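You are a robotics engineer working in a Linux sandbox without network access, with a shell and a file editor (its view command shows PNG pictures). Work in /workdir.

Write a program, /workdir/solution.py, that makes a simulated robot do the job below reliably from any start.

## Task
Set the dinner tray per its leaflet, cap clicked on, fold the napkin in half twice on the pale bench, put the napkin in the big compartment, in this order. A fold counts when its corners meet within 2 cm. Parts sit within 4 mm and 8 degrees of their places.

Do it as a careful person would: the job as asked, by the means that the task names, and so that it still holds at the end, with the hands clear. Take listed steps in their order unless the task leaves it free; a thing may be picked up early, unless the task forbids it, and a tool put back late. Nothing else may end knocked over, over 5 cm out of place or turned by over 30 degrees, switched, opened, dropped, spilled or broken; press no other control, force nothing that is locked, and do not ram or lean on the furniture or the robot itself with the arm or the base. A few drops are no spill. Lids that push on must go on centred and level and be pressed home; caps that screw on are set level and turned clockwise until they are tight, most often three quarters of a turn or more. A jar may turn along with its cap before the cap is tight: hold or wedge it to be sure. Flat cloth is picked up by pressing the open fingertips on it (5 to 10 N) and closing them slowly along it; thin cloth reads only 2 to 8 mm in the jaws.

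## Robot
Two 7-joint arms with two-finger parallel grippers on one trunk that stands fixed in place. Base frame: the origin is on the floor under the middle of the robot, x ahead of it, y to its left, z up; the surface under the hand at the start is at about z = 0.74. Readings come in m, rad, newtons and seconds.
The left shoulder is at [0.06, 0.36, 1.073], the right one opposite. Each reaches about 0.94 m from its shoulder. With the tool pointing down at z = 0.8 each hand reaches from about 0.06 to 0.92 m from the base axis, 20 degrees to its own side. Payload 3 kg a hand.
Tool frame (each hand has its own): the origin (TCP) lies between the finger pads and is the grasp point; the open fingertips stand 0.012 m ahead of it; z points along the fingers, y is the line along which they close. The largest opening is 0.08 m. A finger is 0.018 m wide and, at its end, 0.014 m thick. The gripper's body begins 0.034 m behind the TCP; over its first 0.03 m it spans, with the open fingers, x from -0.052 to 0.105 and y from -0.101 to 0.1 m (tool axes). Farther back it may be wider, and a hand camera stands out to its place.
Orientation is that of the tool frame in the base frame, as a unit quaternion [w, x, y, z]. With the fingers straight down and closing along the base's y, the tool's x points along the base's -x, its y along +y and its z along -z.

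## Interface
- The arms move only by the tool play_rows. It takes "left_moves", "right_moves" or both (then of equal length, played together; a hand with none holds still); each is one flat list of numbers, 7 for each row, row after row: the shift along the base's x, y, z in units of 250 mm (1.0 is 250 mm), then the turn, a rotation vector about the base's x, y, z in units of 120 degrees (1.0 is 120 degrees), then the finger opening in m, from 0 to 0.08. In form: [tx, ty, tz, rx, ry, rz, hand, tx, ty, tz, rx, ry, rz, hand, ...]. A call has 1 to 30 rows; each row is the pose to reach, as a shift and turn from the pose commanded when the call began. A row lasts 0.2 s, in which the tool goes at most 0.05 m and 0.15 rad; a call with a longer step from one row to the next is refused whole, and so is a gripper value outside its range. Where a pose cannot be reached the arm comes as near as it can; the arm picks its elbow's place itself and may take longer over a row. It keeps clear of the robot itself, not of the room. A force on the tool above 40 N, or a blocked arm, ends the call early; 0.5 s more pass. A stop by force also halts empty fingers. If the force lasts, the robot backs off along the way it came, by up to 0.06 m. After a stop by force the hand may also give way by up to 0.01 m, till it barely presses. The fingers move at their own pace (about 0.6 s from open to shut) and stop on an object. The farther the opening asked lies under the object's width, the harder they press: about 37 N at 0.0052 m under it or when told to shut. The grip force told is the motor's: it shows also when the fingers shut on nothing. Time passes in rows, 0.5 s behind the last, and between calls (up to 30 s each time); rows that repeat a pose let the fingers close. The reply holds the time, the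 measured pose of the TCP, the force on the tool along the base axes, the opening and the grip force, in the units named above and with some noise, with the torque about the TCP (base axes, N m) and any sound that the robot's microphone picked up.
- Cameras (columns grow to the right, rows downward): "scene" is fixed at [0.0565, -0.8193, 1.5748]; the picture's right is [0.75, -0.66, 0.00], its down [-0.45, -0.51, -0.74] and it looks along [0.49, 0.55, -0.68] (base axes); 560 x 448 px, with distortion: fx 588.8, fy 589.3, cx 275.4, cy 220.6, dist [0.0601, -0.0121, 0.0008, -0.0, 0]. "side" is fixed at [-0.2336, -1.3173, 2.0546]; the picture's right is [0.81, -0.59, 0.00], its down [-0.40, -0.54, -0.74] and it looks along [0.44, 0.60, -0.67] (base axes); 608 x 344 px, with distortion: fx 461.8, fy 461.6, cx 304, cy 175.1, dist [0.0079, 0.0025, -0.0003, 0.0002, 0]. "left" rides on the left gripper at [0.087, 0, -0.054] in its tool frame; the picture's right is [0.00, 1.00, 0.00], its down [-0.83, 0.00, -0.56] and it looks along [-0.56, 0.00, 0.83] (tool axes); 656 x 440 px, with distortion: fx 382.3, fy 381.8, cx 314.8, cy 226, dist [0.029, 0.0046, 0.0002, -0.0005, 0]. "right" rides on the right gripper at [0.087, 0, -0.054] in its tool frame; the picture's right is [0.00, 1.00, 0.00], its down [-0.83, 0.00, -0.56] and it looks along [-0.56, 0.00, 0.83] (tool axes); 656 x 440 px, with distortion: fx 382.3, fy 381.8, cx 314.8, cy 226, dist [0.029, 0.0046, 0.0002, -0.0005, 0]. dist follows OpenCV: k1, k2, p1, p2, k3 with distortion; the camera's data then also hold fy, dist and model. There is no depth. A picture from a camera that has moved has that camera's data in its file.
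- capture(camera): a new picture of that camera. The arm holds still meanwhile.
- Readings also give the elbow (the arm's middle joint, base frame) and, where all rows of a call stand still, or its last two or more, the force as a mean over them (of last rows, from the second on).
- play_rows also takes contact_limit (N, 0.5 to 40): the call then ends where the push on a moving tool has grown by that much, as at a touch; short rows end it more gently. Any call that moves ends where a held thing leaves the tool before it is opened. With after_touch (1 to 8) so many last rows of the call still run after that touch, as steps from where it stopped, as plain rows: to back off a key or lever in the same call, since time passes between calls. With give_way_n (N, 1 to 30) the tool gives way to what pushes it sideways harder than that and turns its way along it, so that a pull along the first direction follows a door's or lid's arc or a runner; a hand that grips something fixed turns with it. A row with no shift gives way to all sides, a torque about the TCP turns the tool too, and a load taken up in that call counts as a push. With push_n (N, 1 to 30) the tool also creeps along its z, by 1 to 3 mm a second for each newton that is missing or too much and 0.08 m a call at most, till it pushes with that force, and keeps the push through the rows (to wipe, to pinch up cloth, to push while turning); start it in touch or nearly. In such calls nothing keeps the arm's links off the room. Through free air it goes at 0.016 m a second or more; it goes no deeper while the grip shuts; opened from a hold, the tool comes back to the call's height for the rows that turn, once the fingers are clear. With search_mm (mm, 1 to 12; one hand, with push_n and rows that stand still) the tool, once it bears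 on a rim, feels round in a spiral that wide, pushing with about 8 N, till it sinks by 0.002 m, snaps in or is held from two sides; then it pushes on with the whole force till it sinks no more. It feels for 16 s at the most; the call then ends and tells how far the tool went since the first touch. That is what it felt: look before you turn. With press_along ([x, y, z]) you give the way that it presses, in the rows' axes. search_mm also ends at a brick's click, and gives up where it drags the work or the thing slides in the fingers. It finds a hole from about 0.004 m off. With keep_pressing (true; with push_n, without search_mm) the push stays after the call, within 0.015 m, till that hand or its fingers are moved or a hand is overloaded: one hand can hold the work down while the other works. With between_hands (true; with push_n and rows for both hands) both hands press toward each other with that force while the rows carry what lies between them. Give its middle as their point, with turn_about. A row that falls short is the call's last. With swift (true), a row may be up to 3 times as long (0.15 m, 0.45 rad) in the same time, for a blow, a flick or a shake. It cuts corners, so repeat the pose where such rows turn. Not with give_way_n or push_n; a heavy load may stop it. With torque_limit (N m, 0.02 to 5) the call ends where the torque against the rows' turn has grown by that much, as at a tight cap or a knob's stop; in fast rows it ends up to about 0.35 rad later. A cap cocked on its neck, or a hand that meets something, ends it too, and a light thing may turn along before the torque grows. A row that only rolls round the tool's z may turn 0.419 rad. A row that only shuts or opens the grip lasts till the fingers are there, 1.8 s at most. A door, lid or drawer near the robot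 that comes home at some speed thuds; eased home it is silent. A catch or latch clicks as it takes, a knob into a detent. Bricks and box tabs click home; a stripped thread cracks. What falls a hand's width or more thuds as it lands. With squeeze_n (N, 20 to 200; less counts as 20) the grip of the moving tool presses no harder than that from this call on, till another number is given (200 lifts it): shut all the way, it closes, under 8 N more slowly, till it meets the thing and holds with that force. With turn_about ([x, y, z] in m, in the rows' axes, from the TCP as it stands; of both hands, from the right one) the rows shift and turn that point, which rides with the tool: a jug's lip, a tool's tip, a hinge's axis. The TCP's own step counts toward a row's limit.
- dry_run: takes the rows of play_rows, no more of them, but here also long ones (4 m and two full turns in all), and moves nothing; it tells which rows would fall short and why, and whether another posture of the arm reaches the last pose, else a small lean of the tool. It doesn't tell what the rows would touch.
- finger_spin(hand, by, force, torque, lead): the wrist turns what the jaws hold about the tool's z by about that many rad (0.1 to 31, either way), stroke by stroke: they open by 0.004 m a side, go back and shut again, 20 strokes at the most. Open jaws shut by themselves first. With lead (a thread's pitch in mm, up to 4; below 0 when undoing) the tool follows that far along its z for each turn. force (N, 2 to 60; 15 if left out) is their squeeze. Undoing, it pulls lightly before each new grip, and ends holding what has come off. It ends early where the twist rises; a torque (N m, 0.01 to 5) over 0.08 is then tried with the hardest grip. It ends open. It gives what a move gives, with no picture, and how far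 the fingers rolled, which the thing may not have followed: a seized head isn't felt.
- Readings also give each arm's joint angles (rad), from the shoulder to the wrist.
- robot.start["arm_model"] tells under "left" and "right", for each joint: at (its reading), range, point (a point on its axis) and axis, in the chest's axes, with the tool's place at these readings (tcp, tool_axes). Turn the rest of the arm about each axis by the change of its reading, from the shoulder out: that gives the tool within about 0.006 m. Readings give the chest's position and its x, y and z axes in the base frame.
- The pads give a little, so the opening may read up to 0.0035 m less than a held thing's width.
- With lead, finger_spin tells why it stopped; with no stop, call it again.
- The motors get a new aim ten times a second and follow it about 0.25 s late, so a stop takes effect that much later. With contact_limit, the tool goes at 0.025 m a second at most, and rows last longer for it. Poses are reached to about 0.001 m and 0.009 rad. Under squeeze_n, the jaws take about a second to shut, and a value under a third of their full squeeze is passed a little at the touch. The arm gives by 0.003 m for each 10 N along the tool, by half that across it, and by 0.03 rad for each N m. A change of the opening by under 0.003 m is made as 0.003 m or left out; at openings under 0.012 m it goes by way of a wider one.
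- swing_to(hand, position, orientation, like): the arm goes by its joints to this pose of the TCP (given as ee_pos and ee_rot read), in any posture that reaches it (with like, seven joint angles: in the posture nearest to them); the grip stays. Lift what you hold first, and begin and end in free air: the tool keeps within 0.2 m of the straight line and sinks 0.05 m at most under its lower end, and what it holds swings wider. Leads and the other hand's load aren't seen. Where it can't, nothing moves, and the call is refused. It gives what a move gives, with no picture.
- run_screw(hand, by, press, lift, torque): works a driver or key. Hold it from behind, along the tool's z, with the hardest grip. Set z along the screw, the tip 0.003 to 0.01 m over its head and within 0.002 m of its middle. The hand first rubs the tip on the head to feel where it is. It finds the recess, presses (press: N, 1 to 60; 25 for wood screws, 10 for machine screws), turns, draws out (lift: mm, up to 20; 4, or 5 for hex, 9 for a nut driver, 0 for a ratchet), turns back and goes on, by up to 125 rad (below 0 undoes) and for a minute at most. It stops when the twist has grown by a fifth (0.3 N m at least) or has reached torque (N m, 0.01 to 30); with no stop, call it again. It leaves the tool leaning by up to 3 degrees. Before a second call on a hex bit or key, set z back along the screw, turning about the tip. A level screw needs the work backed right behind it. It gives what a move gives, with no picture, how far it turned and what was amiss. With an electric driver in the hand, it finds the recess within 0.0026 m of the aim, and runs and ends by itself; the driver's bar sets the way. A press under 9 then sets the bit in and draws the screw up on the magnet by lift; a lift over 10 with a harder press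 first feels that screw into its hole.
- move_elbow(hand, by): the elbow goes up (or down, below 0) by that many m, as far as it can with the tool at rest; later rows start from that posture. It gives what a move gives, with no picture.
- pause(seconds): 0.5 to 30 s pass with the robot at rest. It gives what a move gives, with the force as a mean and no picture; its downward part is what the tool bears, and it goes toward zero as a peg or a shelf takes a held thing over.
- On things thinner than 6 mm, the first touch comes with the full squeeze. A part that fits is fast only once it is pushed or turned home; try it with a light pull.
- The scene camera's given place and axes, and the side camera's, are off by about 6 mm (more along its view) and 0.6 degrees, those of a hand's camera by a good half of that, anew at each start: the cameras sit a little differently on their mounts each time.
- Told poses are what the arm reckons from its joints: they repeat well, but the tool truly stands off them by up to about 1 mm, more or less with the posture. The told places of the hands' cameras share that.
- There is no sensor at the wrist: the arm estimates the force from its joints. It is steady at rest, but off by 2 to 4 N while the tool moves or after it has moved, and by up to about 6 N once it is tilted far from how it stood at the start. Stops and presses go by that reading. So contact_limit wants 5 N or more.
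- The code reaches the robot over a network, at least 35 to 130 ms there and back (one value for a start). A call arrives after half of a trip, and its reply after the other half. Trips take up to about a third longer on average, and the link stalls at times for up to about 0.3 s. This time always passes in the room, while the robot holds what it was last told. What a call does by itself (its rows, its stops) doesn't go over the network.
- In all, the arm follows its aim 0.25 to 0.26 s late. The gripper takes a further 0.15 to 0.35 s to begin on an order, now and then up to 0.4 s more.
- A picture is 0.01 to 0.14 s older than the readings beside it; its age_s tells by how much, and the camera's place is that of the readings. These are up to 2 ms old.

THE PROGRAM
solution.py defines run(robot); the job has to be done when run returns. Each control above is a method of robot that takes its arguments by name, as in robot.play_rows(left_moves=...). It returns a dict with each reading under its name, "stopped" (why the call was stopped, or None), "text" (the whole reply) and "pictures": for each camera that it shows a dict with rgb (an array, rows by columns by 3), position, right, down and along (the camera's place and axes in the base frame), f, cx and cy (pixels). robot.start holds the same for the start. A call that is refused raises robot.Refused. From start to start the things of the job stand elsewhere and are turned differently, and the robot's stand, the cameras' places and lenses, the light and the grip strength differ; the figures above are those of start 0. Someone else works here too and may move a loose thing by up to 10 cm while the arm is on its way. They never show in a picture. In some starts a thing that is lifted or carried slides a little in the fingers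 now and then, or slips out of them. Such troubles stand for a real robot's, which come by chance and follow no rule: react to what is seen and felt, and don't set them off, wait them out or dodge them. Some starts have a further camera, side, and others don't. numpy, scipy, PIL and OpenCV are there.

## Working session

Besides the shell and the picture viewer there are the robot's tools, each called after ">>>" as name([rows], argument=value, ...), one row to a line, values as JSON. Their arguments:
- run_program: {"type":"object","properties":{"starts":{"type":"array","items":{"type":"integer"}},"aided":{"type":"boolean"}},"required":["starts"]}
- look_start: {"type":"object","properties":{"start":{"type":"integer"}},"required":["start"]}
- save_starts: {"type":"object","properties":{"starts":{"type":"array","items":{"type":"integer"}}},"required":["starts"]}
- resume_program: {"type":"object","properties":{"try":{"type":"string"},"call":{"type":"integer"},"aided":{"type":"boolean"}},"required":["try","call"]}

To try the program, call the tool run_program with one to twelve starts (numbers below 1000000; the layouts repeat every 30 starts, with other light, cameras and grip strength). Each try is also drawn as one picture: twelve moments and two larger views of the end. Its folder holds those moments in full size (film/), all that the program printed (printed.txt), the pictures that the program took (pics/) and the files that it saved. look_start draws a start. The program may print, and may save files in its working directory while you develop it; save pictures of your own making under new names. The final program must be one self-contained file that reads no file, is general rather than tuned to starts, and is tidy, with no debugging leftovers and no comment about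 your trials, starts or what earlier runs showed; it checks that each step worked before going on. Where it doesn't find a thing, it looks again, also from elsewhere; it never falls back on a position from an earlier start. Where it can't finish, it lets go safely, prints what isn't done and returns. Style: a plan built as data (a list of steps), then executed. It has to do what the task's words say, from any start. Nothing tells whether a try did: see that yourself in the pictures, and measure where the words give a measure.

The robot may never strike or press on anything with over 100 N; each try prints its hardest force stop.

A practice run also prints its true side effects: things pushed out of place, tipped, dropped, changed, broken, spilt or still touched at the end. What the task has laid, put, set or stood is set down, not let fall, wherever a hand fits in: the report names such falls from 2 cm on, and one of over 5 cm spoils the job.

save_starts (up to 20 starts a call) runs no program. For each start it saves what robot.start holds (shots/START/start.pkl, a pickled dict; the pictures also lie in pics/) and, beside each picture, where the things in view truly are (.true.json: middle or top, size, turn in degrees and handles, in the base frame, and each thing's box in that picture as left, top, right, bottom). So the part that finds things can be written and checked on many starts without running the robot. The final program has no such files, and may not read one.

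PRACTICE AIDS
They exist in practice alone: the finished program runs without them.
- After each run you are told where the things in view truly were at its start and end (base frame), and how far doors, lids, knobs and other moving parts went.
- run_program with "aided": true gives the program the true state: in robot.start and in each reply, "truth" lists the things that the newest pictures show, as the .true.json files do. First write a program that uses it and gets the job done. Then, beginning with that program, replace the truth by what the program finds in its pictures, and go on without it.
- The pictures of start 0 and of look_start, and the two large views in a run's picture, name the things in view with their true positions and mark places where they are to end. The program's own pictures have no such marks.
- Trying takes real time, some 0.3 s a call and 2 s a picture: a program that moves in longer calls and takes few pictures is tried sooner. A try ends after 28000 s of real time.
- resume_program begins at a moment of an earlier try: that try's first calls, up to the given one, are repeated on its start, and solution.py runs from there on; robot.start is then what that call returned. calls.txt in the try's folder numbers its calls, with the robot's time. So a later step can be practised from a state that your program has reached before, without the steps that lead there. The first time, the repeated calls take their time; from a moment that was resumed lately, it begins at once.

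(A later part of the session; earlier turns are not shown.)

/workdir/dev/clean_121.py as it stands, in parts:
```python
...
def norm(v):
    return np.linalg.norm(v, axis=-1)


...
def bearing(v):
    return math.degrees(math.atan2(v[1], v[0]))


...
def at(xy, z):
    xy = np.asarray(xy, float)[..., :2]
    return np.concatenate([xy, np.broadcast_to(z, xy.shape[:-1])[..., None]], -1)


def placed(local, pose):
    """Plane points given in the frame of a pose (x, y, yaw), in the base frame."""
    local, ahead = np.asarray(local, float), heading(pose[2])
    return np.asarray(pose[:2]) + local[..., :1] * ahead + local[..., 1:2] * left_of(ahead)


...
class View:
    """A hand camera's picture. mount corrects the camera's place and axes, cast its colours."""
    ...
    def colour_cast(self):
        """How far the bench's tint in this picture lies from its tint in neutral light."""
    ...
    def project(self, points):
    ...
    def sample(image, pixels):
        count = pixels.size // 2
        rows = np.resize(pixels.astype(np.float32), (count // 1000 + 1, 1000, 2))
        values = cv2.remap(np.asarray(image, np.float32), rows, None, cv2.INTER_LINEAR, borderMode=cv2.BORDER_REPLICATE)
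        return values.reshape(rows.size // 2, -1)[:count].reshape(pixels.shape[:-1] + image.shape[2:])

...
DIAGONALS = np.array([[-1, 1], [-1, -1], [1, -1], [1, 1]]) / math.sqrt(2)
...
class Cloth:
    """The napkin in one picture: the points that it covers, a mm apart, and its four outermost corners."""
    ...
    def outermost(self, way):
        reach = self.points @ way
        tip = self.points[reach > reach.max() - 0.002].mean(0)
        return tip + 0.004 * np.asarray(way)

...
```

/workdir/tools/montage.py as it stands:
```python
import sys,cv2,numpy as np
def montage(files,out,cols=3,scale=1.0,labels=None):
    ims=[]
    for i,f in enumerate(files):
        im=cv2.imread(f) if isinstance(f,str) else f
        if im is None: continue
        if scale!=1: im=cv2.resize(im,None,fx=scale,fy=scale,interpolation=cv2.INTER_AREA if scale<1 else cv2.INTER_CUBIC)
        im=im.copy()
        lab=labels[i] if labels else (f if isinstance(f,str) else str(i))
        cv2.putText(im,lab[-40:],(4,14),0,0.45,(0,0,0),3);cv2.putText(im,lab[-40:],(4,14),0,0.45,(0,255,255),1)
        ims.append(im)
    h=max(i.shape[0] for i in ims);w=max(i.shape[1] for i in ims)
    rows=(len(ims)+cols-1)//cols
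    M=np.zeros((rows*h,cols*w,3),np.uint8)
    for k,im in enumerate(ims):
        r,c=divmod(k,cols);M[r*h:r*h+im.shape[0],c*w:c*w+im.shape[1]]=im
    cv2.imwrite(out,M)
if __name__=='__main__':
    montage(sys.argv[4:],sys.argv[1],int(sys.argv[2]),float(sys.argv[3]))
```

View /workdir/view/m.png

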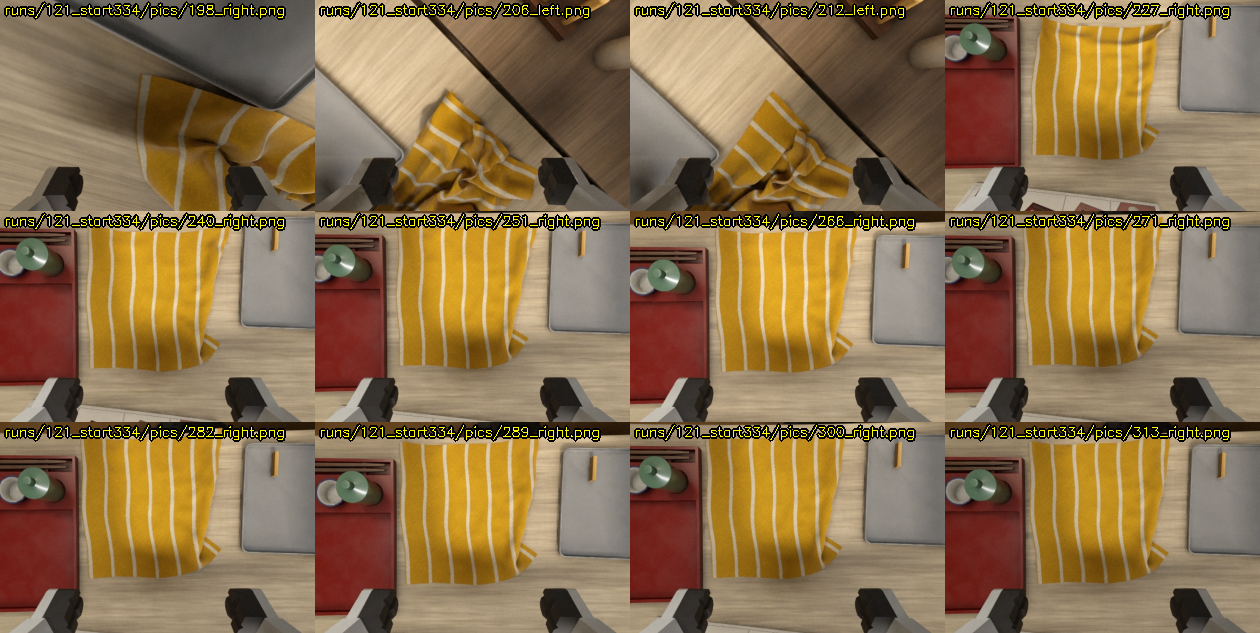

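```bash
cd /workdir; P=runs/121_start326/pics; python3 tools/montage.py view/m.png 3 0.62 $P/246_right.png $P/260_right.png $P/264_left.png $P/270_left.png $P/273_left.png $P/285_right.png $P/293_right.png $P/304_right.png; cat dev/x.py; cat tools/build.sh; wc -l dev/t2.py dev/t3.py
```

```text
preset(7)
spy('hang_over',lambda r,*a: print('HANG'))
def _v(job):
    global SLANT,FIRST,STOW_INSET
    if job.tried[FOLDED_ONCE]>1: return
    SLANT,FIRST,STOW_INSET=variant([(s,f,i) for s,f,i in((.008,'left',.05),(.016,'right',.065),(.016,'left',.065),(.008,'right',.05),(.008,'left',.065),(.016,'right',.05),(.016,'left',.05),(.008,'right',.065),(.012,'left',.05),(.012,'right',.065),(.012,'left',.065),(.012,'right',.05))])
before('fold_once',_v)
_g=Arms.go
def _go(self,*poses,**k):
    f=sys._getframe(1).f_code.co_name
    if f=='fold_twice' and len(poses)==5:
        _g(self,*poses[:2],**k); snap('top','right'); _g(self,*poses[2:],**k); snap('freeR','right'); return
    if f=='stow' and len(poses)==5:
        for i,p in enumerate(poses):
            _g(self,p,**k)
            if i!=3: snap(f'stow{i}','right')
        return
    _g(self,*poses,**k)
    if f=='stow' and len(poses)==1: snap('stowup','right')
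    if f=='fold_twice' and len(poses)==2 and k.get('speed')==0.06: snap('chased','left')
    if f=='fold_twice' and len(poses)==3 and not k: snap('released','left')
Arms.go=_go
#!/bin/bash
# build.sh [dev harness file]: concatenates src into solution.py
cd /workdir; cat src/[a-z]_*.py > solution.py
[ -n "$1" ] && cat dev/harness.py "$@" >> solution.py
python3 -m pyflakes solution.py 2>/dev/null; python3 -c "import ast;ast.parse(open('solution.py').read())"
  35 dev/t2.py
  57 dev/t3.py
  92 total
```

View /workdir/view/m.png

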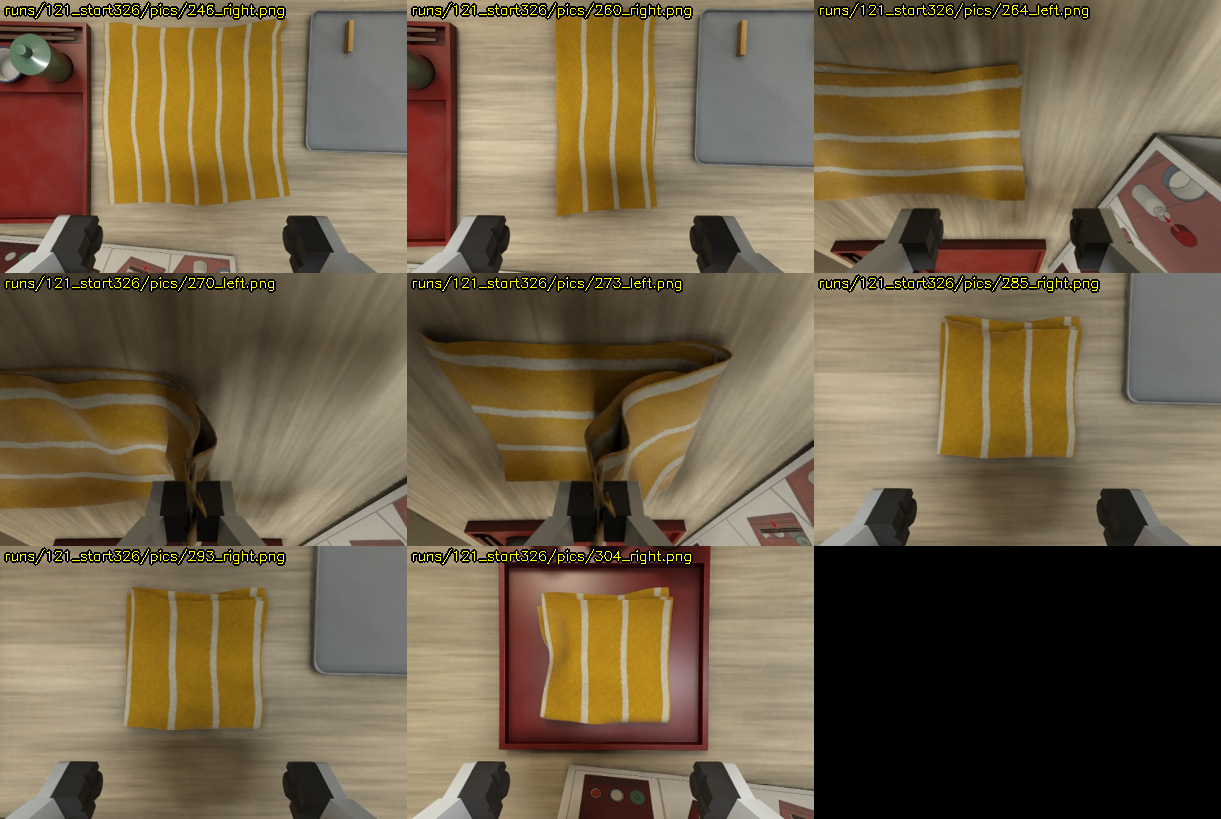

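```bash
cd /workdir; cat src/c_view.py | head -90; cat runs/121_start326/pics/273_left.json | tr -d ' \n' | cut -c1-700; echo; grep -n "def look" -A22 src/f_job.py; cat dev/t3.py
```

```text
# ---------------------------------------------------------------- pictures

BENCH_TINT = np.array([0.12, -0.23])        # log(R/G) and log(B/G) of the pale bench in neutral light
FINGER_ROW = 350                            # the fingers show from this row down


def ramp(value, low, high):
    return np.clip((value - low) / (high - low), 0, 1)


class View:
    """A hand camera's picture. mount corrects the camera's place and axes, cast its colours."""

    def __init__(self, picture, mount=np.zeros(6), cast=np.zeros(2), opening=0.0):
        self.finger_gap = 1700 * opening
        self.told = (np.array(picture["position"], float),
                     Rotation.from_matrix(np.array([picture["right"], picture["down"], picture["along"]]).T))
        self.f = np.array([picture["f"], picture.get("fy", picture["f"])], float)
        self.centre = np.array([picture["cx"], picture["cy"]], float)
        self.dist = np.array(picture.get("dist", np.zeros(5)), float)
        self.rgb = np.asarray(picture["rgb"])
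        smooth = cv2.GaussianBlur(self.rgb.astype(np.float32), (0, 0), 0.8)
        self.tone = np.sqrt(smooth / 255)
        level = np.log(smooth + 6)
        self.red = level[..., 0] - level[..., 1] - np.float32(cast[0])
        self.blue = level[..., 2] - level[..., 1] - np.float32(cast[1])
        self.light = level[..., 1] - np.percentile(level[::4, ::4, 1], 90).astype(np.float32)
        self._mount(mount)

    def _mount(self, mount):
        position, rotation = self.told
        self.origin = position + rotation.apply(mount[:3])
        self.axes = (rotation * Rotation.from_rotvec(mount[3:])).as_matrix()

    def remounted(self, mount):
        other = copy.copy(self)
        other._mount(mount)
        return other

    def colour_cast(self):
        """How far the bench's tint in this picture lies from its tint in neutral light."""
        tints = np.stack([self.red, self.blue], -1)[self.light > -0.35] - BENCH_TINT
        cast = np.zeros(2)
        for reach in (0.16, 0.08, 0.05):
            near = tints[norm(tints - cast) < reach]
            cast = np.median(near, 0) if len(near) > 2000 else cast
        return cast

    def project(self, points):
        q = (np.asarray(points, float) - self.origin) @ self.axes
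        depth = np.maximum(q[..., 2], 1e-3)
        x, y = np.clip(q[..., 0] / depth, -1.6, 1.6), np.clip(q[..., 1] / depth, -1.6, 1.6)
        k1, k2, p1, p2, k3 = self.dist
        r2 = x * x + y * y
        radial = 1 + r2 * (k1 + r2 * (k2 + r2 * k3))
        u = x * radial + 2 * p1 * x * y + p2 * (r2 + 2 * x * x)
        v = y * radial + p1 * (r2 + 2 * y * y) + 2 * p2 * x * y
        return np.stack([u, v], -1) * self.f + self.centre

    def on_plane(self, pixels, z):
        """Where the rays through these pixels meet the height z."""
        matrix = np.array([[self.f[0], 0, self.centre[0]], [0, self.f[1], self.centre[1]], [0, 0, 1]])
        flat = cv2.undistortPoints(np.asarray(pixels, float).reshape(-1, 1, 2), matrix, self.dist).reshape(-1, 2)
        rays = np.column_stack([flat, np.ones(len(flat))]) @ self.axes.T
        return (self.origin + rays * ((z - self.origin[2]) / np.minimum(rays[:, 2], -0.05))[:, None])[:, :2]

    def shows(self, pixels, margin=3):
        u, v = pixels[..., 0], pixels[..., 1]
        last_row = np.where(np.abs(u - self.centre[0]) < self.finger_gap - margin, len(self.rgb) - 1, FINGER_ROW)
        return (u > margin) & (u < self.rgb.shape[1] - 1 - margin) & (v > margin) & (v < last_row - margin)

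    @staticmethod
    def sample(image, pixels):
        count = pixels.size // 2
        rows = np.resize(pixels.astype(np.float32), (count // 1000 + 1, 1000, 2))
        values = cv2.remap(np.asarray(image, np.float32), rows, None, cv2.INTER_LINEAR, borderMode=cv2.BORDER_REPLICATE)
        return values.reshape(rows.size // 2, -1)[:count].reshape(pixels.shape[:-1] + image.shape[2:])

    def from_above(self, image, grid, z):
        """An image's values on a grid of bench points at the height z, 0 where they are out of the picture."""
        pixels = self.project(at(grid, z))
        return self.sample(image, pixels) * self.shows(pixels)

    def grain(self):
        """The structure tensor: how strongly the picture changes along u and v."""
        du, dv = (cv2.Sobel(self.tone, cv2.CV_32F, *order) / 8 for order in ((1, 0), (0, 1)))
        tensor = np.dstack([np.sum(a * b, -1) for a, b in ((du, du), (du, dv), (dv, dv))])
        return cv2.GaussianBlur(tensor, (0, 0), 1.1)

{"position":[0.5619,-0.0076,0.8628],"right":[1.0,-0.002,0.0012],"down":[-0.0023,-0.6637,0.748],"along":[-0.0008,-0.748,-0.6637],"f":382.3,"cx":314.8,"cy":226.0,"fy":381.8,"dist":[0.029,0.0046,0.0002,-0.0005,0],"model":"radial","age_s":0.039}

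19:    def look(self, hand, waypoint=None):
20-        if waypoint is not None:
21-            self.arms.travel(**{hand: waypoint})
22-        picture = self.arms.call("capture", camera=hand)["pictures"][hand]
23-        if hand not in self.cast:
24-            self.cast[hand] = View(picture).colour_cast()
25-        return View(picture, self.mount[hand], self.cast[hand], self.arms.opening(hand))
26-
27-    def seat_pose(self, seat):
28-        """The pose of the part that sits, or is to sit, in a seat."""
29-        xy = placed(np.add(seat.spot, self.offsets.get(seat, self.offsets.get(seat.under, 0))), self.tray)
30-        if seat.part is STICK:
31-            return np.r_[xy, seat.foot + STICK.radius, 90, self.tray[2] + 90]
32-        return np.r_[xy, seat.foot + seat.part.height / 2, 0, 0]
33-
34-    def floor(self, xy, margin=0.0):
35-        """The height of the bench and the trays at these points, with all that is raised widened by a margin."""
36-        z = np.full(xy.shape[:-1], BENCH)
37-        for pose, relief in ((self.prep, PREP_RELIEF), (self.tray, TRAY_RELIEF)):
38-            local = seen_from(xy, pose)
39-            for middle, size, height, raised in relief:
40-                z[np.all(np.abs(local - middle) < np.divide(size, 2) + raised * margin, -1)] = height
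41-        return z
--
98:def look_down_on(job, xy, height=0.30, pitch=15.0, turn=0.0):
99-    """A picture of a spot by the right hand's camera, from as near as that hand gets."""
100-    away = np.asarray(xy[:2]) - SHOULDER["right"]
101-    spot = SHOULDER["right"] + unit(away) * np.clip(norm(away), 0.38, 0.66)
102-    return job.look("right", looking_at(spot, height, np.clip(bearing(away) - 15, 0, 30) + turn, pitch))
103-
104-
105-def search_tray(job, spots, colour, size, height, pitch):
106-    """Looks at spot after spot till a tray shows whole; gives its rough pose and the picture."""
107-    for spot in spots:
108-        for _ in range(2):
109-            view = look_down_on(job, spot, height, pitch)
110-            pose, whole = find_box(view, colour(view), size, TRAY_TOP, spot)
111-            if whole:
112-                return pose, view
113-            if pose is None:
114-                break
115-            spot = pose[:2] + np.clip(2 * (pose[:2] - spot), -0.04, 0.04)
116-    raise Failed("a tray is nowhere to be seen")
117-
118-
119-def find_dinner_tray(job):
120-    rough, view = search_tray(job, AHEAD_OF_RIGHT, tray_colour, TRAY_SIZE, 0.45, 34)
# tracing of cloth moves and state dumps; use after dev/t2.py
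STATES={}
_attempt2=attempt
def attempt(job,action,step):
    ok=_attempt2(job,action,step)
    STATES[SPY[0].n]=pickle.dumps({k:(v if k!='cloth' or v is None else dict(vars(v),points=v.points[::7],view=getattr(v.view,'index',None))) for k,v in vars(job).items() if k in('mount','cast','edge','leaflet','tray','prep','napkin','cloth','deep_bite')}|{'done':[s.what for s in PLAN if s.result in job.done]})
    pickle.dump(STATES,open('states.pkl','wb')); return ok
def restore(run,call,undo=()):
    S=pickle.load(open(f'/workdir/runs/{run}/states.pkl','rb')); d=pickle.loads(S[max(k for k in S if k<=call)]); i0=Job.__init__
    def init(self,robot):
        i0(self,robot)
        for k,v in d.items():
            if k=='cloth' and v is not None: c=Cloth.__new__(Cloth); vars(c).update(v); v=c; c.view=old_view(run,c.view) if vars(c).get('view') is not None else None
            if k=='done': v={s.result for s in PLAN if s.what in v and s.result not in undo}
            setattr(self,k,v)
        for st in PLAN[1:8]: self.offsets[st.result]=np.zeros(2)
        for h in HANDS:
            if self.arms.opening(h)<0.013: self.arms.grip[h]=0.0
        JOB[0]=self
    Job.__init__=init
JOB=[None]
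_ji=Job.__init__
def _jinit(self,robot): _ji(self,robot); JOB[0]=self
Job.__init__=_jinit
def snap(tag,*cams):
    for c in cams:
        if c in HANDS: JOB[0].look(c,tag=tag)
        else:
            r=JOB[0].arms.call('capture',camera=c); pic=dict(r['pictures'][c]); pic['rgb']=cv2.imencode('.png',np.asarray(pic['rgb']))[1]
            REC.append((tag,c,pic,r.get('truth'),{}))
    A=JOB[0].arms
    print('N',tag,nap_line(),'tips',[(A.tips(h)*1000).round().astype(int).tolist() for h in HANDS])
def trace(fn,first,cams):
    """plays the go() calls of function fn pose by pose from its first-th go on, with pictures"""
    g0=Arms.go; count=[0,0]
    def go(self,*poses,**k):
        if sys._getframe(1).f_code.co_name!=fn: return g0(self,*poses,**k)
        count[0]+=1
        if count[0]<first: return g0(self,*poses,**k)
        for p in poses:
            g0(self,p,**k); count[1]+=1; snap(f'{fn}{count[1]}',*cams)
    Arms.go=go
def stop_after(result):
    del PLAN[[s.result for s in PLAN].index(result)+1:]
def variant(options):
    k=int(open('/workdir/variant').read()); open('/workdir/variant','w').write(str(k+1)); print('V',k,options[k%len(options)]); return options[k%len(options)]
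def true_corners(job):
    C,_=nap(); job.cloth.corners=C[:,:2].copy()
def before(name,f):
    """runs f(job) before the step function name"""
    for i,s in enumerate(PLAN):
        if s.act.__name__==name:
            def g(job,r,a=s.act): f(job); a(job,r)
            g.__name__=name; PLAN[i]=s._replace(act=g)
def old_view(run,i):
    x=pickle.load(open(f'/workdir/runs/{run}/rec.pkl','rb'))[i]
    return View(dict(x[2],rgb=cv2.imdecode(x[2]['rgb'],1)),x[4]['mount'],x[4]['cast'],x[4][x[1]+'_opening'])
```

```bash
cd /workdir; cat > /tmp/oc.py <<'E'
import sys,glob,json,pickle,numpy as np,cv2
sys.path.insert(0,'/workdir/dev')
import clean_121 as S
def load(f,cast=None,op=0.05):
    d=json.load(open(f[:-4]+'.json')); d['rgb']=cv2.imread(f)[...,::-1].copy()
    return S.View(d,np.zeros(6),np.zeros(2) if cast is None else cast,op)
truth={}
for f in ('/tmp/c120.txt','/tmp/c121.txt'):
    for l in open(f): s,r=l.split(None,1); truth[int(s)]=np.array(eval(r))
rows=[];out={}
for s in sorted(truth):
    run=120 if s<324 else 121
    fs=sorted(glob.glob(f'/workdir/runs/{run}_start{s}/pics/*_[lr]*.png'))
    R=[f for f in fs if 'right' in f and '000_' not in f]; L=[f for f in fs if 'left' in f and '000_' not in f]
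    cr=load(R[0]).colour_cast(); cl=load(L[0]).colour_cast()
    strip=[f for f in R if f<L[-3]][-1]
    edge=0.346 if s==320 else 0.296
    onb=lambda p:p[...,0]>edge+0.002
    cs=S.Cloth(load(strip,cr),onb)
    ang=S.bearing(cs.corners[[3,2]].mean(0)-cs.corners[[0,1]].mean(0))
    v1,v3=load(L[-3],cl,0.056),load(L[-1],cl,0.004)
    err=S.Cloth(v1,onb).outermost(S.placed(S.DIAGONALS[3],(0,0,ang)))-cs.corners[3]
    tipx=v3.origin[0]
    free=S.Cloth(v3,lambda p:onb(p)&(p[...,0]<tipx+0.107-0.13)).outermost(S.DIAGONALS[0])-err
    ims=[];cc=[]
    for f,z in ((R[-3],0.748),(R[-2],0.748),(R[-1],0.753)):
        v=load(f,cr,0.0); c=S.Cloth(v,onb,z); cc.append(c.corners)
        a=S.bearing(c.corners[3]-c.corners[0]+c.corners[2]-c.corners[1])
        g=np.stack(np.meshgrid(np.arange(-0.012,0.048,0.0005),np.arange(0.018,-0.042,-0.0005),indexing='ij'),-1)
        g=S.placed(g.reshape(-1,2),(*c.corners[0],a)).reshape(120,120,2)[:,::-1]
        ims.append(v.sample(v.rgb,v.project(S.at(g,z))).astype(np.uint8)[...,::-1])
    C=truth[s]; off=(C[2:].mean(0)-C[:2].mean(0))[:2]*1000
    out[s]=dict(off=off,err=err,free=free,cam=v3.origin,strip=cs.corners,ang=ang,cc=cc,C=C)
    print(s,'off',off.round(),'err',(err*1000).round(),'aside',round((free[1]-cs.corners[3][1])*1000),'dx',round((free[0]-tipx)*1000),'ang',round(ang,1),'sides',(cs.sides*1000).round(),'c0-free',((cc[0][0]-free)*1000).round(), 'sq',(S.norm(np.roll(cc[1],-1,0)-cc[1])*1000).round())
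    im=np.vstack(ims[1:]).copy(); cv2.putText(im,f'{s} {off[0]:.0f},{off[1]:.0f}',(2,116),0,0.4,(0,0,0),1); rows.append(im)
rows.append(rows[0]*0)
cv2.imwrite('/workdir/view/m.png',np.vstack([np.hstack(rows[:12]),np.hstack(rows[12:])]))
pickle.dump(out,open('/tmp/oc.pkl','wb'))
E
python3 /tmp/oc.py
```

```text
312 off [-2.  6.] err [ 5. -9.] aside -2 dx -108 ang 1.3 sides [156. 283. 158. 267.] c0-free [12.  4.] sq [154. 164. 155. 163.]
313 off [-2.  1.] err [1. 4.] aside 2 dx -106 ang 0.0 sides [160. 332. 161. 321.] c0-free [5. 9.] sq [159. 171. 157. 163.]
314 off [ -6. -13.] err [5. 8.] aside -4 dx -106 ang -0.0 sides [160. 327. 160. 322.] c0-free [13.  4.] sq [157. 162. 157. 157.]
315 off [-10. -10.] err [-4.  5.] aside -8 dx -108 ang -0.2 sides [162. 331. 160. 326.] c0-free [3. 5.] sq [158. 173. 159. 166.]
316 off [-5. -4.] err [3. 7.] aside -9 dx -104 ang 0.1 sides [160. 323. 157. 317.] c0-free [7. 5.] sq [152. 163. 152. 158.]
317 off [-11. -13.] err [3. 7.] aside -7 dx -117 ang 0.3 sides [156. 302. 158. 289.] c0-free [ 7. 10.] sq [158. 162. 159. 165.]
318 off [-2.  7.] err [6. 0.] aside 2 dx -102 ang 0.2 sides [160. 330. 159. 323.] c0-free [3. 9.] sq [160. 174. 159. 165.]
319 off [ 1. -7.] err [-3.  3.] aside 7 dx -95 ang 0.1 sides [159. 329. 160. 318.] c0-free [7. 7.] sq [153. 166. 156. 160.]
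320 off [-7. -7.] err [3. 8.] aside -9 dx -108 ang 0.6 sides [163. 330. 160. 325.] c0-free [2. 7.] sq [155. 164. 160. 166.]
321 off [-2. -9.] err [-3. -1.] aside -1 dx -105 ang 0.2 sides [161. 327. 160. 322.] c0-free [11.  7.] sq [162. 161. 158. 162.]
322 off [ -7. -11.] err [-6.  4.] aside 4 dx -103 ang 1.0 sides [162. 329. 159. 325.] c0-free [ 9. -1.] sq [156. 163. 158. 164.]
323 off [-6. -8.] err [-0. -5.] aside -1 dx -104 ang 0.2 sides [164. 334. 162. 326.] c0-free [-1.  5.] sq [159. 173. 163. 169.]
324 off [-2.  2.] err [ 6. -4.] aside 0 dx -105 ang 0.2 sides [161. 334. 161. 322.] c0-free [3. 6.] sq [160. 169. 158. 165.]
325 off [ 2. -1.] err [1. 6.] aside 2 dx -99 ang 0.1 sides [158. 324. 157. 315.] c0-free [14. -1.] sq [155. 159. 153. 158.]
326 off [15.  9.] err [-4.  8.] aside 5 dx -95 ang 0.3 sides [159. 329. 160. 316.] c0-free [ 4. -0.] sq [157. 158. 156. 161.]
327 off [3. 7.] err [7. 9.] aside 6 dx -105 ang 0.4 sides [159. 324. 156. 318.] c0-free [12.  6.] sq [153. 163. 154. 161.]
328 off [-10.  -1.] err [-3.  9.] aside -2 dx -106 ang 0.6 sides [160. 328. 159. 324.] c0-free [6. 7.] sq [157. 170. 157. 165.]
329 off [  1. -13.] err [2. 2.] aside 10 dx -94 ang 0.4 sides [163. 330. 160. 323.] c0-free [ 7. -1.] sq [161. 161. 158. 161.]
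330 off [-1. -5.] err [-2.  4.] aside -6 dx -102 ang 0.4 sides [162. 332. 161. 324.] c0-free [7. 5.] sq [159. 164. 159. 162.]
331 off [-1. -8.] err [-6. -0.] aside -4 dx -101 ang 0.6 sides [162. 334. 162. 324.] c0-free [4. 6.] sq [161. 164. 160. 168.]
332 off [ 3. 11.] err [1. 7.] aside 1 dx -100 ang 0.5 sides [160. 300. 163. 286.] c0-free [ 8. 10.] sq [159. 170. 158. 166.]
333 off [ 1. -4.] err [ 2. 11.] aside -1 dx -107 ang 0.3 sides [155. 318. 154. 312.] c0-free [16.  3.] sq [150. 153. 152. 157.]
335 off [ 6. 11.] err [4. 4.] aside 13 dx -91 ang 0.3 sides [159. 330. 160. 317.] c0-free [ 9. 18.] sq [155. 165. 157. 160.]
```

View /workdir/view/m.png

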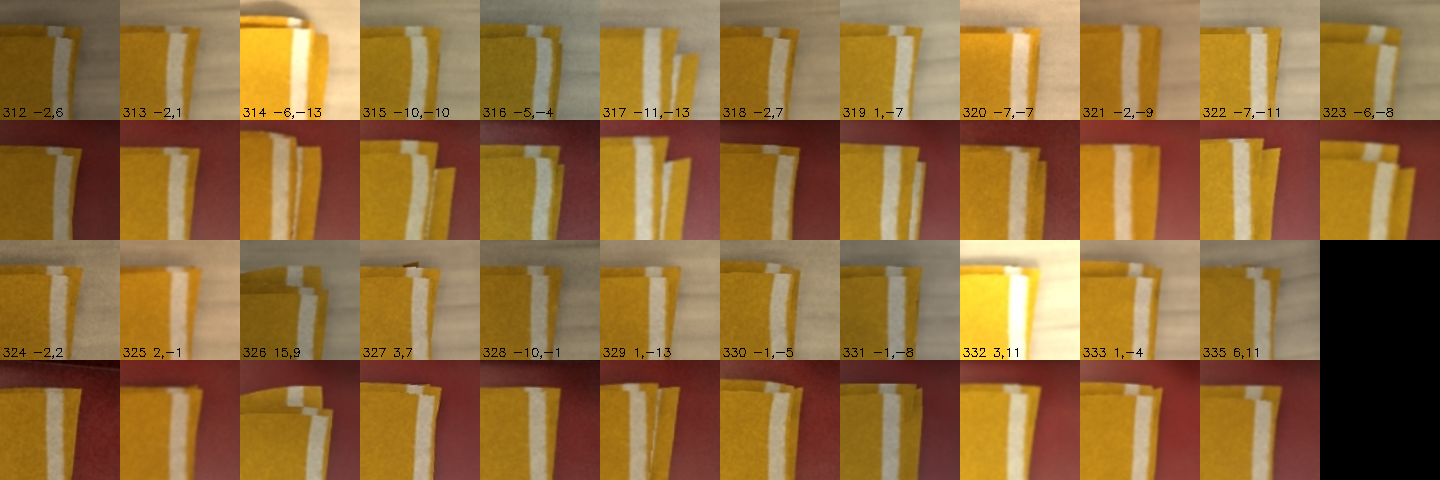

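```bash
cd /workdir; cat > /tmp/rg.py <<'E'
import sys,pickle,numpy as np
sys.path.insert(0,'/workdir/dev')
import clean_121 as S
D=pickle.load(open('/tmp/oc.pkl','rb'))
X=[]
for s,d in D.items():
    off=d['off']+((3.5,2.4) if s<324 else (0,0))
    sh=0.05 if s==320 else 0
    aside=(d['free'][1]-d['strip'][3][1])*1000; dx=(d['free'][0]-d['cam'][0])*1000
    c=d['cc'][1]; e=d['cc'][2]
    yaw=S.bearing(c[2]-c[1]); 
    # napkin's place before the stow, relative to the tray
    p=(c[2]-(0.521+sh,-0.525+sh))*1000
    eyaw=S.bearing(e[2]-e[1]); eyaw2=S.bearing(e[3]-e[2])-90
    C=d['C']*1000
    print(s,off.round(),'aside',round(aside),'dx',round(dx),'err',(d['err']*1000).round(),'K',p.round(),'yaw',round(yaw,1),'endyaw',round(eyaw,1),round(eyaw2,1),'bot',(C[:2,:2].mean(0)-1000*sh).round(),'top',(C[2:,:2].mean(0)-1000*sh).round(),'endK',((e[2]-sh)*1000).round())
    X.append((s,*off,aside,dx,*(d['err']*1000),*p,yaw))
X=np.array(X); np.set_printoptions(precision=2,suppress=True,linewidth=150)
names='offx offy aside dx errx erry Kx Ky yaw'.split()
R=np.corrcoef(X[:,1:].T); print(names); print(R[:2]); print('sd',X[:,1:].std(0),'mean',X[:,1:].mean(0))
def reg(y,cols,m=None):
    m=np.ones(len(X),bool) if m is None else m
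    A=np.c_[np.ones(len(X)),X[:,cols]-X[:,cols].mean(0)][m]; b,*_=np.linalg.lstsq(A,X[m,y],rcond=None); r=X[m,y]-A@b
    se=np.sqrt(np.diag(np.linalg.inv(A.T@A))*r@r/(m.sum()-A.shape[1])) if 0 else np.sqrt(np.diag(np.linalg.inv(A.T@A))*(r@r)/(m.sum()-A.shape[1]))
    print(names[y-1],[names[c-1] for c in cols],b,'se',se,'res',r.std().round(1))
reg(1,[4]);reg(1,[4,5]);reg(1,[3]);reg(1,[3,4,5]);reg(2,[3]);reg(2,[3,6]);reg(2,[3,5,6])
m=~np.isin(X[:,0],(314,315,319,320,322,323,329,331))
reg(2,[3],m);reg(2,[3,6],m);reg(2,[3],~m)
E
python3 /tmp/rg.py
```

```text
312 [2. 8.] aside -2 dx -108 err [ 5. -9.] K [ 31. 284.] yaw -2.0 endyaw -1.9 -4.4 bot [ 506. -456.] top [ 504. -450.] endK [ 649. -604.]
313 [1. 3.] aside 2 dx -106 err [1. 4.] K [ 95. 287.] yaw -2.2 endyaw -8.0 -8.2 bot [ 512. -442.] top [ 510. -442.] endK [ 643. -616.]
314 [ -3. -11.] aside -4 dx -106 err [5. 8.] K [ 97. 269.] yaw -0.1 endyaw -1.4 -4.3 bot [ 512. -444.] top [ 506. -456.] endK [ 648. -617.]
315 [-7. -8.] aside -8 dx -108 err [-4.  5.] K [102. 276.] yaw 0.4 endyaw -1.7 -4.1 bot [ 512. -444.] top [ 502. -454.] endK [ 646. -611.]
316 [-1. -2.] aside -9 dx -104 err [3. 7.] K [107. 302.] yaw 1.4 endyaw 2.8 -1.4 bot [ 500. -454.] top [ 495. -458.] endK [ 644. -603.]
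317 [ -8. -10.] aside -7 dx -117 err [3. 7.] K [ 38. 272.] yaw -0.3 endyaw -0.4 -3.4 bot [ 512. -440.] top [ 501. -452.] endK [ 649. -603.]
318 [2. 9.] aside 2 dx -102 err [6. 0.] K [ 91. 266.] yaw -2.7 endyaw 0.0 -0.7 bot [ 495. -459.] top [ 494. -452.] endK [ 646. -607.]
319 [ 4. -5.] aside 7 dx -95 err [-3.  3.] K [100. 284.] yaw -5.7 endyaw 4.5 -6.0 bot [ 494. -452.] top [ 495. -459.] endK [ 640. -603.]
320 [-3. -5.] aside -9 dx -108 err [3. 8.] K [ 99. 268.] yaw -0.8 endyaw 0.6 -0.8 bot [ 502. -440.] top [ 495. -447.] endK [ 649. -600.]
321 [ 2. -7.] aside -1 dx -105 err [-3. -1.] K [ 89. 275.] yaw -2.0 endyaw -2.2 -5.0 bot [ 510. -442.] top [ 508. -452.] endK [ 655. -607.]
322 [-3. -8.] aside 4 dx -103 err [-6.  4.] K [108. 292.] yaw -0.8 endyaw -2.7 -7.7 bot [ 516. -436.] top [ 509. -447.] endK [ 649. -606.]
323 [-3. -6.] aside -1 dx -104 err [-0. -5.] K [101. 290.] yaw -1.9 endyaw -0.9 -4.1 bot [ 508. -436.] top [ 502. -444.] endK [ 649. -597.]
324 [-2.  2.] aside 0 dx -105 err [ 6. -4.] K [102. 268.] yaw -0.8 endyaw 5.5 2.7 bot [ 489. -465.] top [ 488. -464.] endK [ 646. -602.]
325 [ 2. -1.] aside 2 dx -99 err [1. 6.] K [115. 290.] yaw 1.2 endyaw -3.8 -6.9 bot [ 511. -443.] top [ 513. -444.] endK [ 654. -605.]
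326 [15.  9.] aside 5 dx -95 err [-4.  8.] K [108. 282.] yaw -0.8 endyaw 0.1 -0.9 bot [ 496. -452.] top [ 511. -443.] endK [ 658. -601.]
327 [3. 7.] aside 6 dx -105 err [7. 9.] K [ 99. 296.] yaw -3.4 endyaw -1.3 -12.2 bot [ 506. -454.] top [ 508. -447.] endK [ 632. -603.]
328 [-10.  -1.] aside -2 dx -106 err [-3.  9.] K [100. 293.] yaw -1.5 endyaw 3.1 1.6 bot [ 500. -456.] top [ 490. -457.] endK [ 656. -603.]
329 [  1. -13.] aside 10 dx -94 err [2. 2.] K [108. 305.] yaw -0.8 endyaw 5.2 -0.3 bot [ 496. -449.] top [ 497. -462.] endK [ 653. -602.]
330 [-1. -5.] aside -6 dx -102 err [-2.  4.] K [107. 273.] yaw 1.5 endyaw 4.3 1.7 bot [ 496. -458.] top [ 496. -463.] endK [ 658. -607.]
331 [-1. -8.] aside -4 dx -101 err [-6. -0.] K [107. 281.] yaw 0.7 endyaw 0.3 -2.6 bot [ 506. -444.] top [ 505. -452.] endK [ 661. -608.]
332 [ 3. 11.] aside 1 dx -100 err [1. 7.] K [ 50. 271.] yaw -3.7 endyaw 3.3 -2.6 bot [ 492. -464.] top [ 494. -452.] endK [ 643. -604.]
333 [ 1. -4.] aside -1 dx -107 err [ 2. 11.] K [ 97. 299.] yaw -0.3 endyaw 4.9 -0.3 bot [ 496. -460.] top [ 497. -464.] endK [ 654. -606.]
335 [ 6. 11.] aside 13 dx -91 err [4. 4.] K [ 88. 273.] yaw -10.8 endyaw -1.2 -6.6 bot [ 498. -462.] top [ 504. -450.] endK [ 638. -611.]
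['offx', 'offy', 'aside', 'dx', 'errx', 'erry', 'Kx', 'Ky', 'yaw']
[[ 1.    0.59  0.62  0.68  0.02 -0.04  0.08  0.03 -0.39]
 [ 0.59  1.    0.37  0.28  0.35 -0.05 -0.29 -0.17 -0.52]]
sd [ 4.87  7.31  5.83  5.58  3.86  4.87 21.74 11.64  2.59] mean [   0.11   -1.33   -0.13 -103.06    0.71    3.73   92.98  282.36   -1.54]
offx ['dx'] [0.11 0.6 ] se [0.78 0.14] res 3.6
offx ['dx', 'errx'] [0.11 0.63 0.22] se [0.77 0.14 0.21] res 3.5
offx ['aside'] [0.11 0.51] se [0.84 0.14] res 3.8
offx ['aside', 'dx', 'errx'] [0.11 0.13 0.52 0.17] se [0.79 0.22 0.23 0.22] res 3.4
offy ['aside'] [-1.33  0.46] se [1.48 0.25] res 6.8
offy ['aside', 'erry'] [-1.33  0.46 -0.04] se [1.52 0.26 0.31] res 6.8
offy ['aside', 'errx', 'erry'] [-1.33  0.44  0.62 -0.02] se [1.46 0.25 0.38 0.3 ] res 6.3
offy ['aside'] [1.86 0.86] se [1.32 0.24] res 4.8
offy ['aside', 'erry'] [ 1.95  0.86 -0.25] se [1.33 0.24 0.25] res 4.6
offy ['aside'] [-7.85 -0.16] se [1.04 0.16] res 2.5
```

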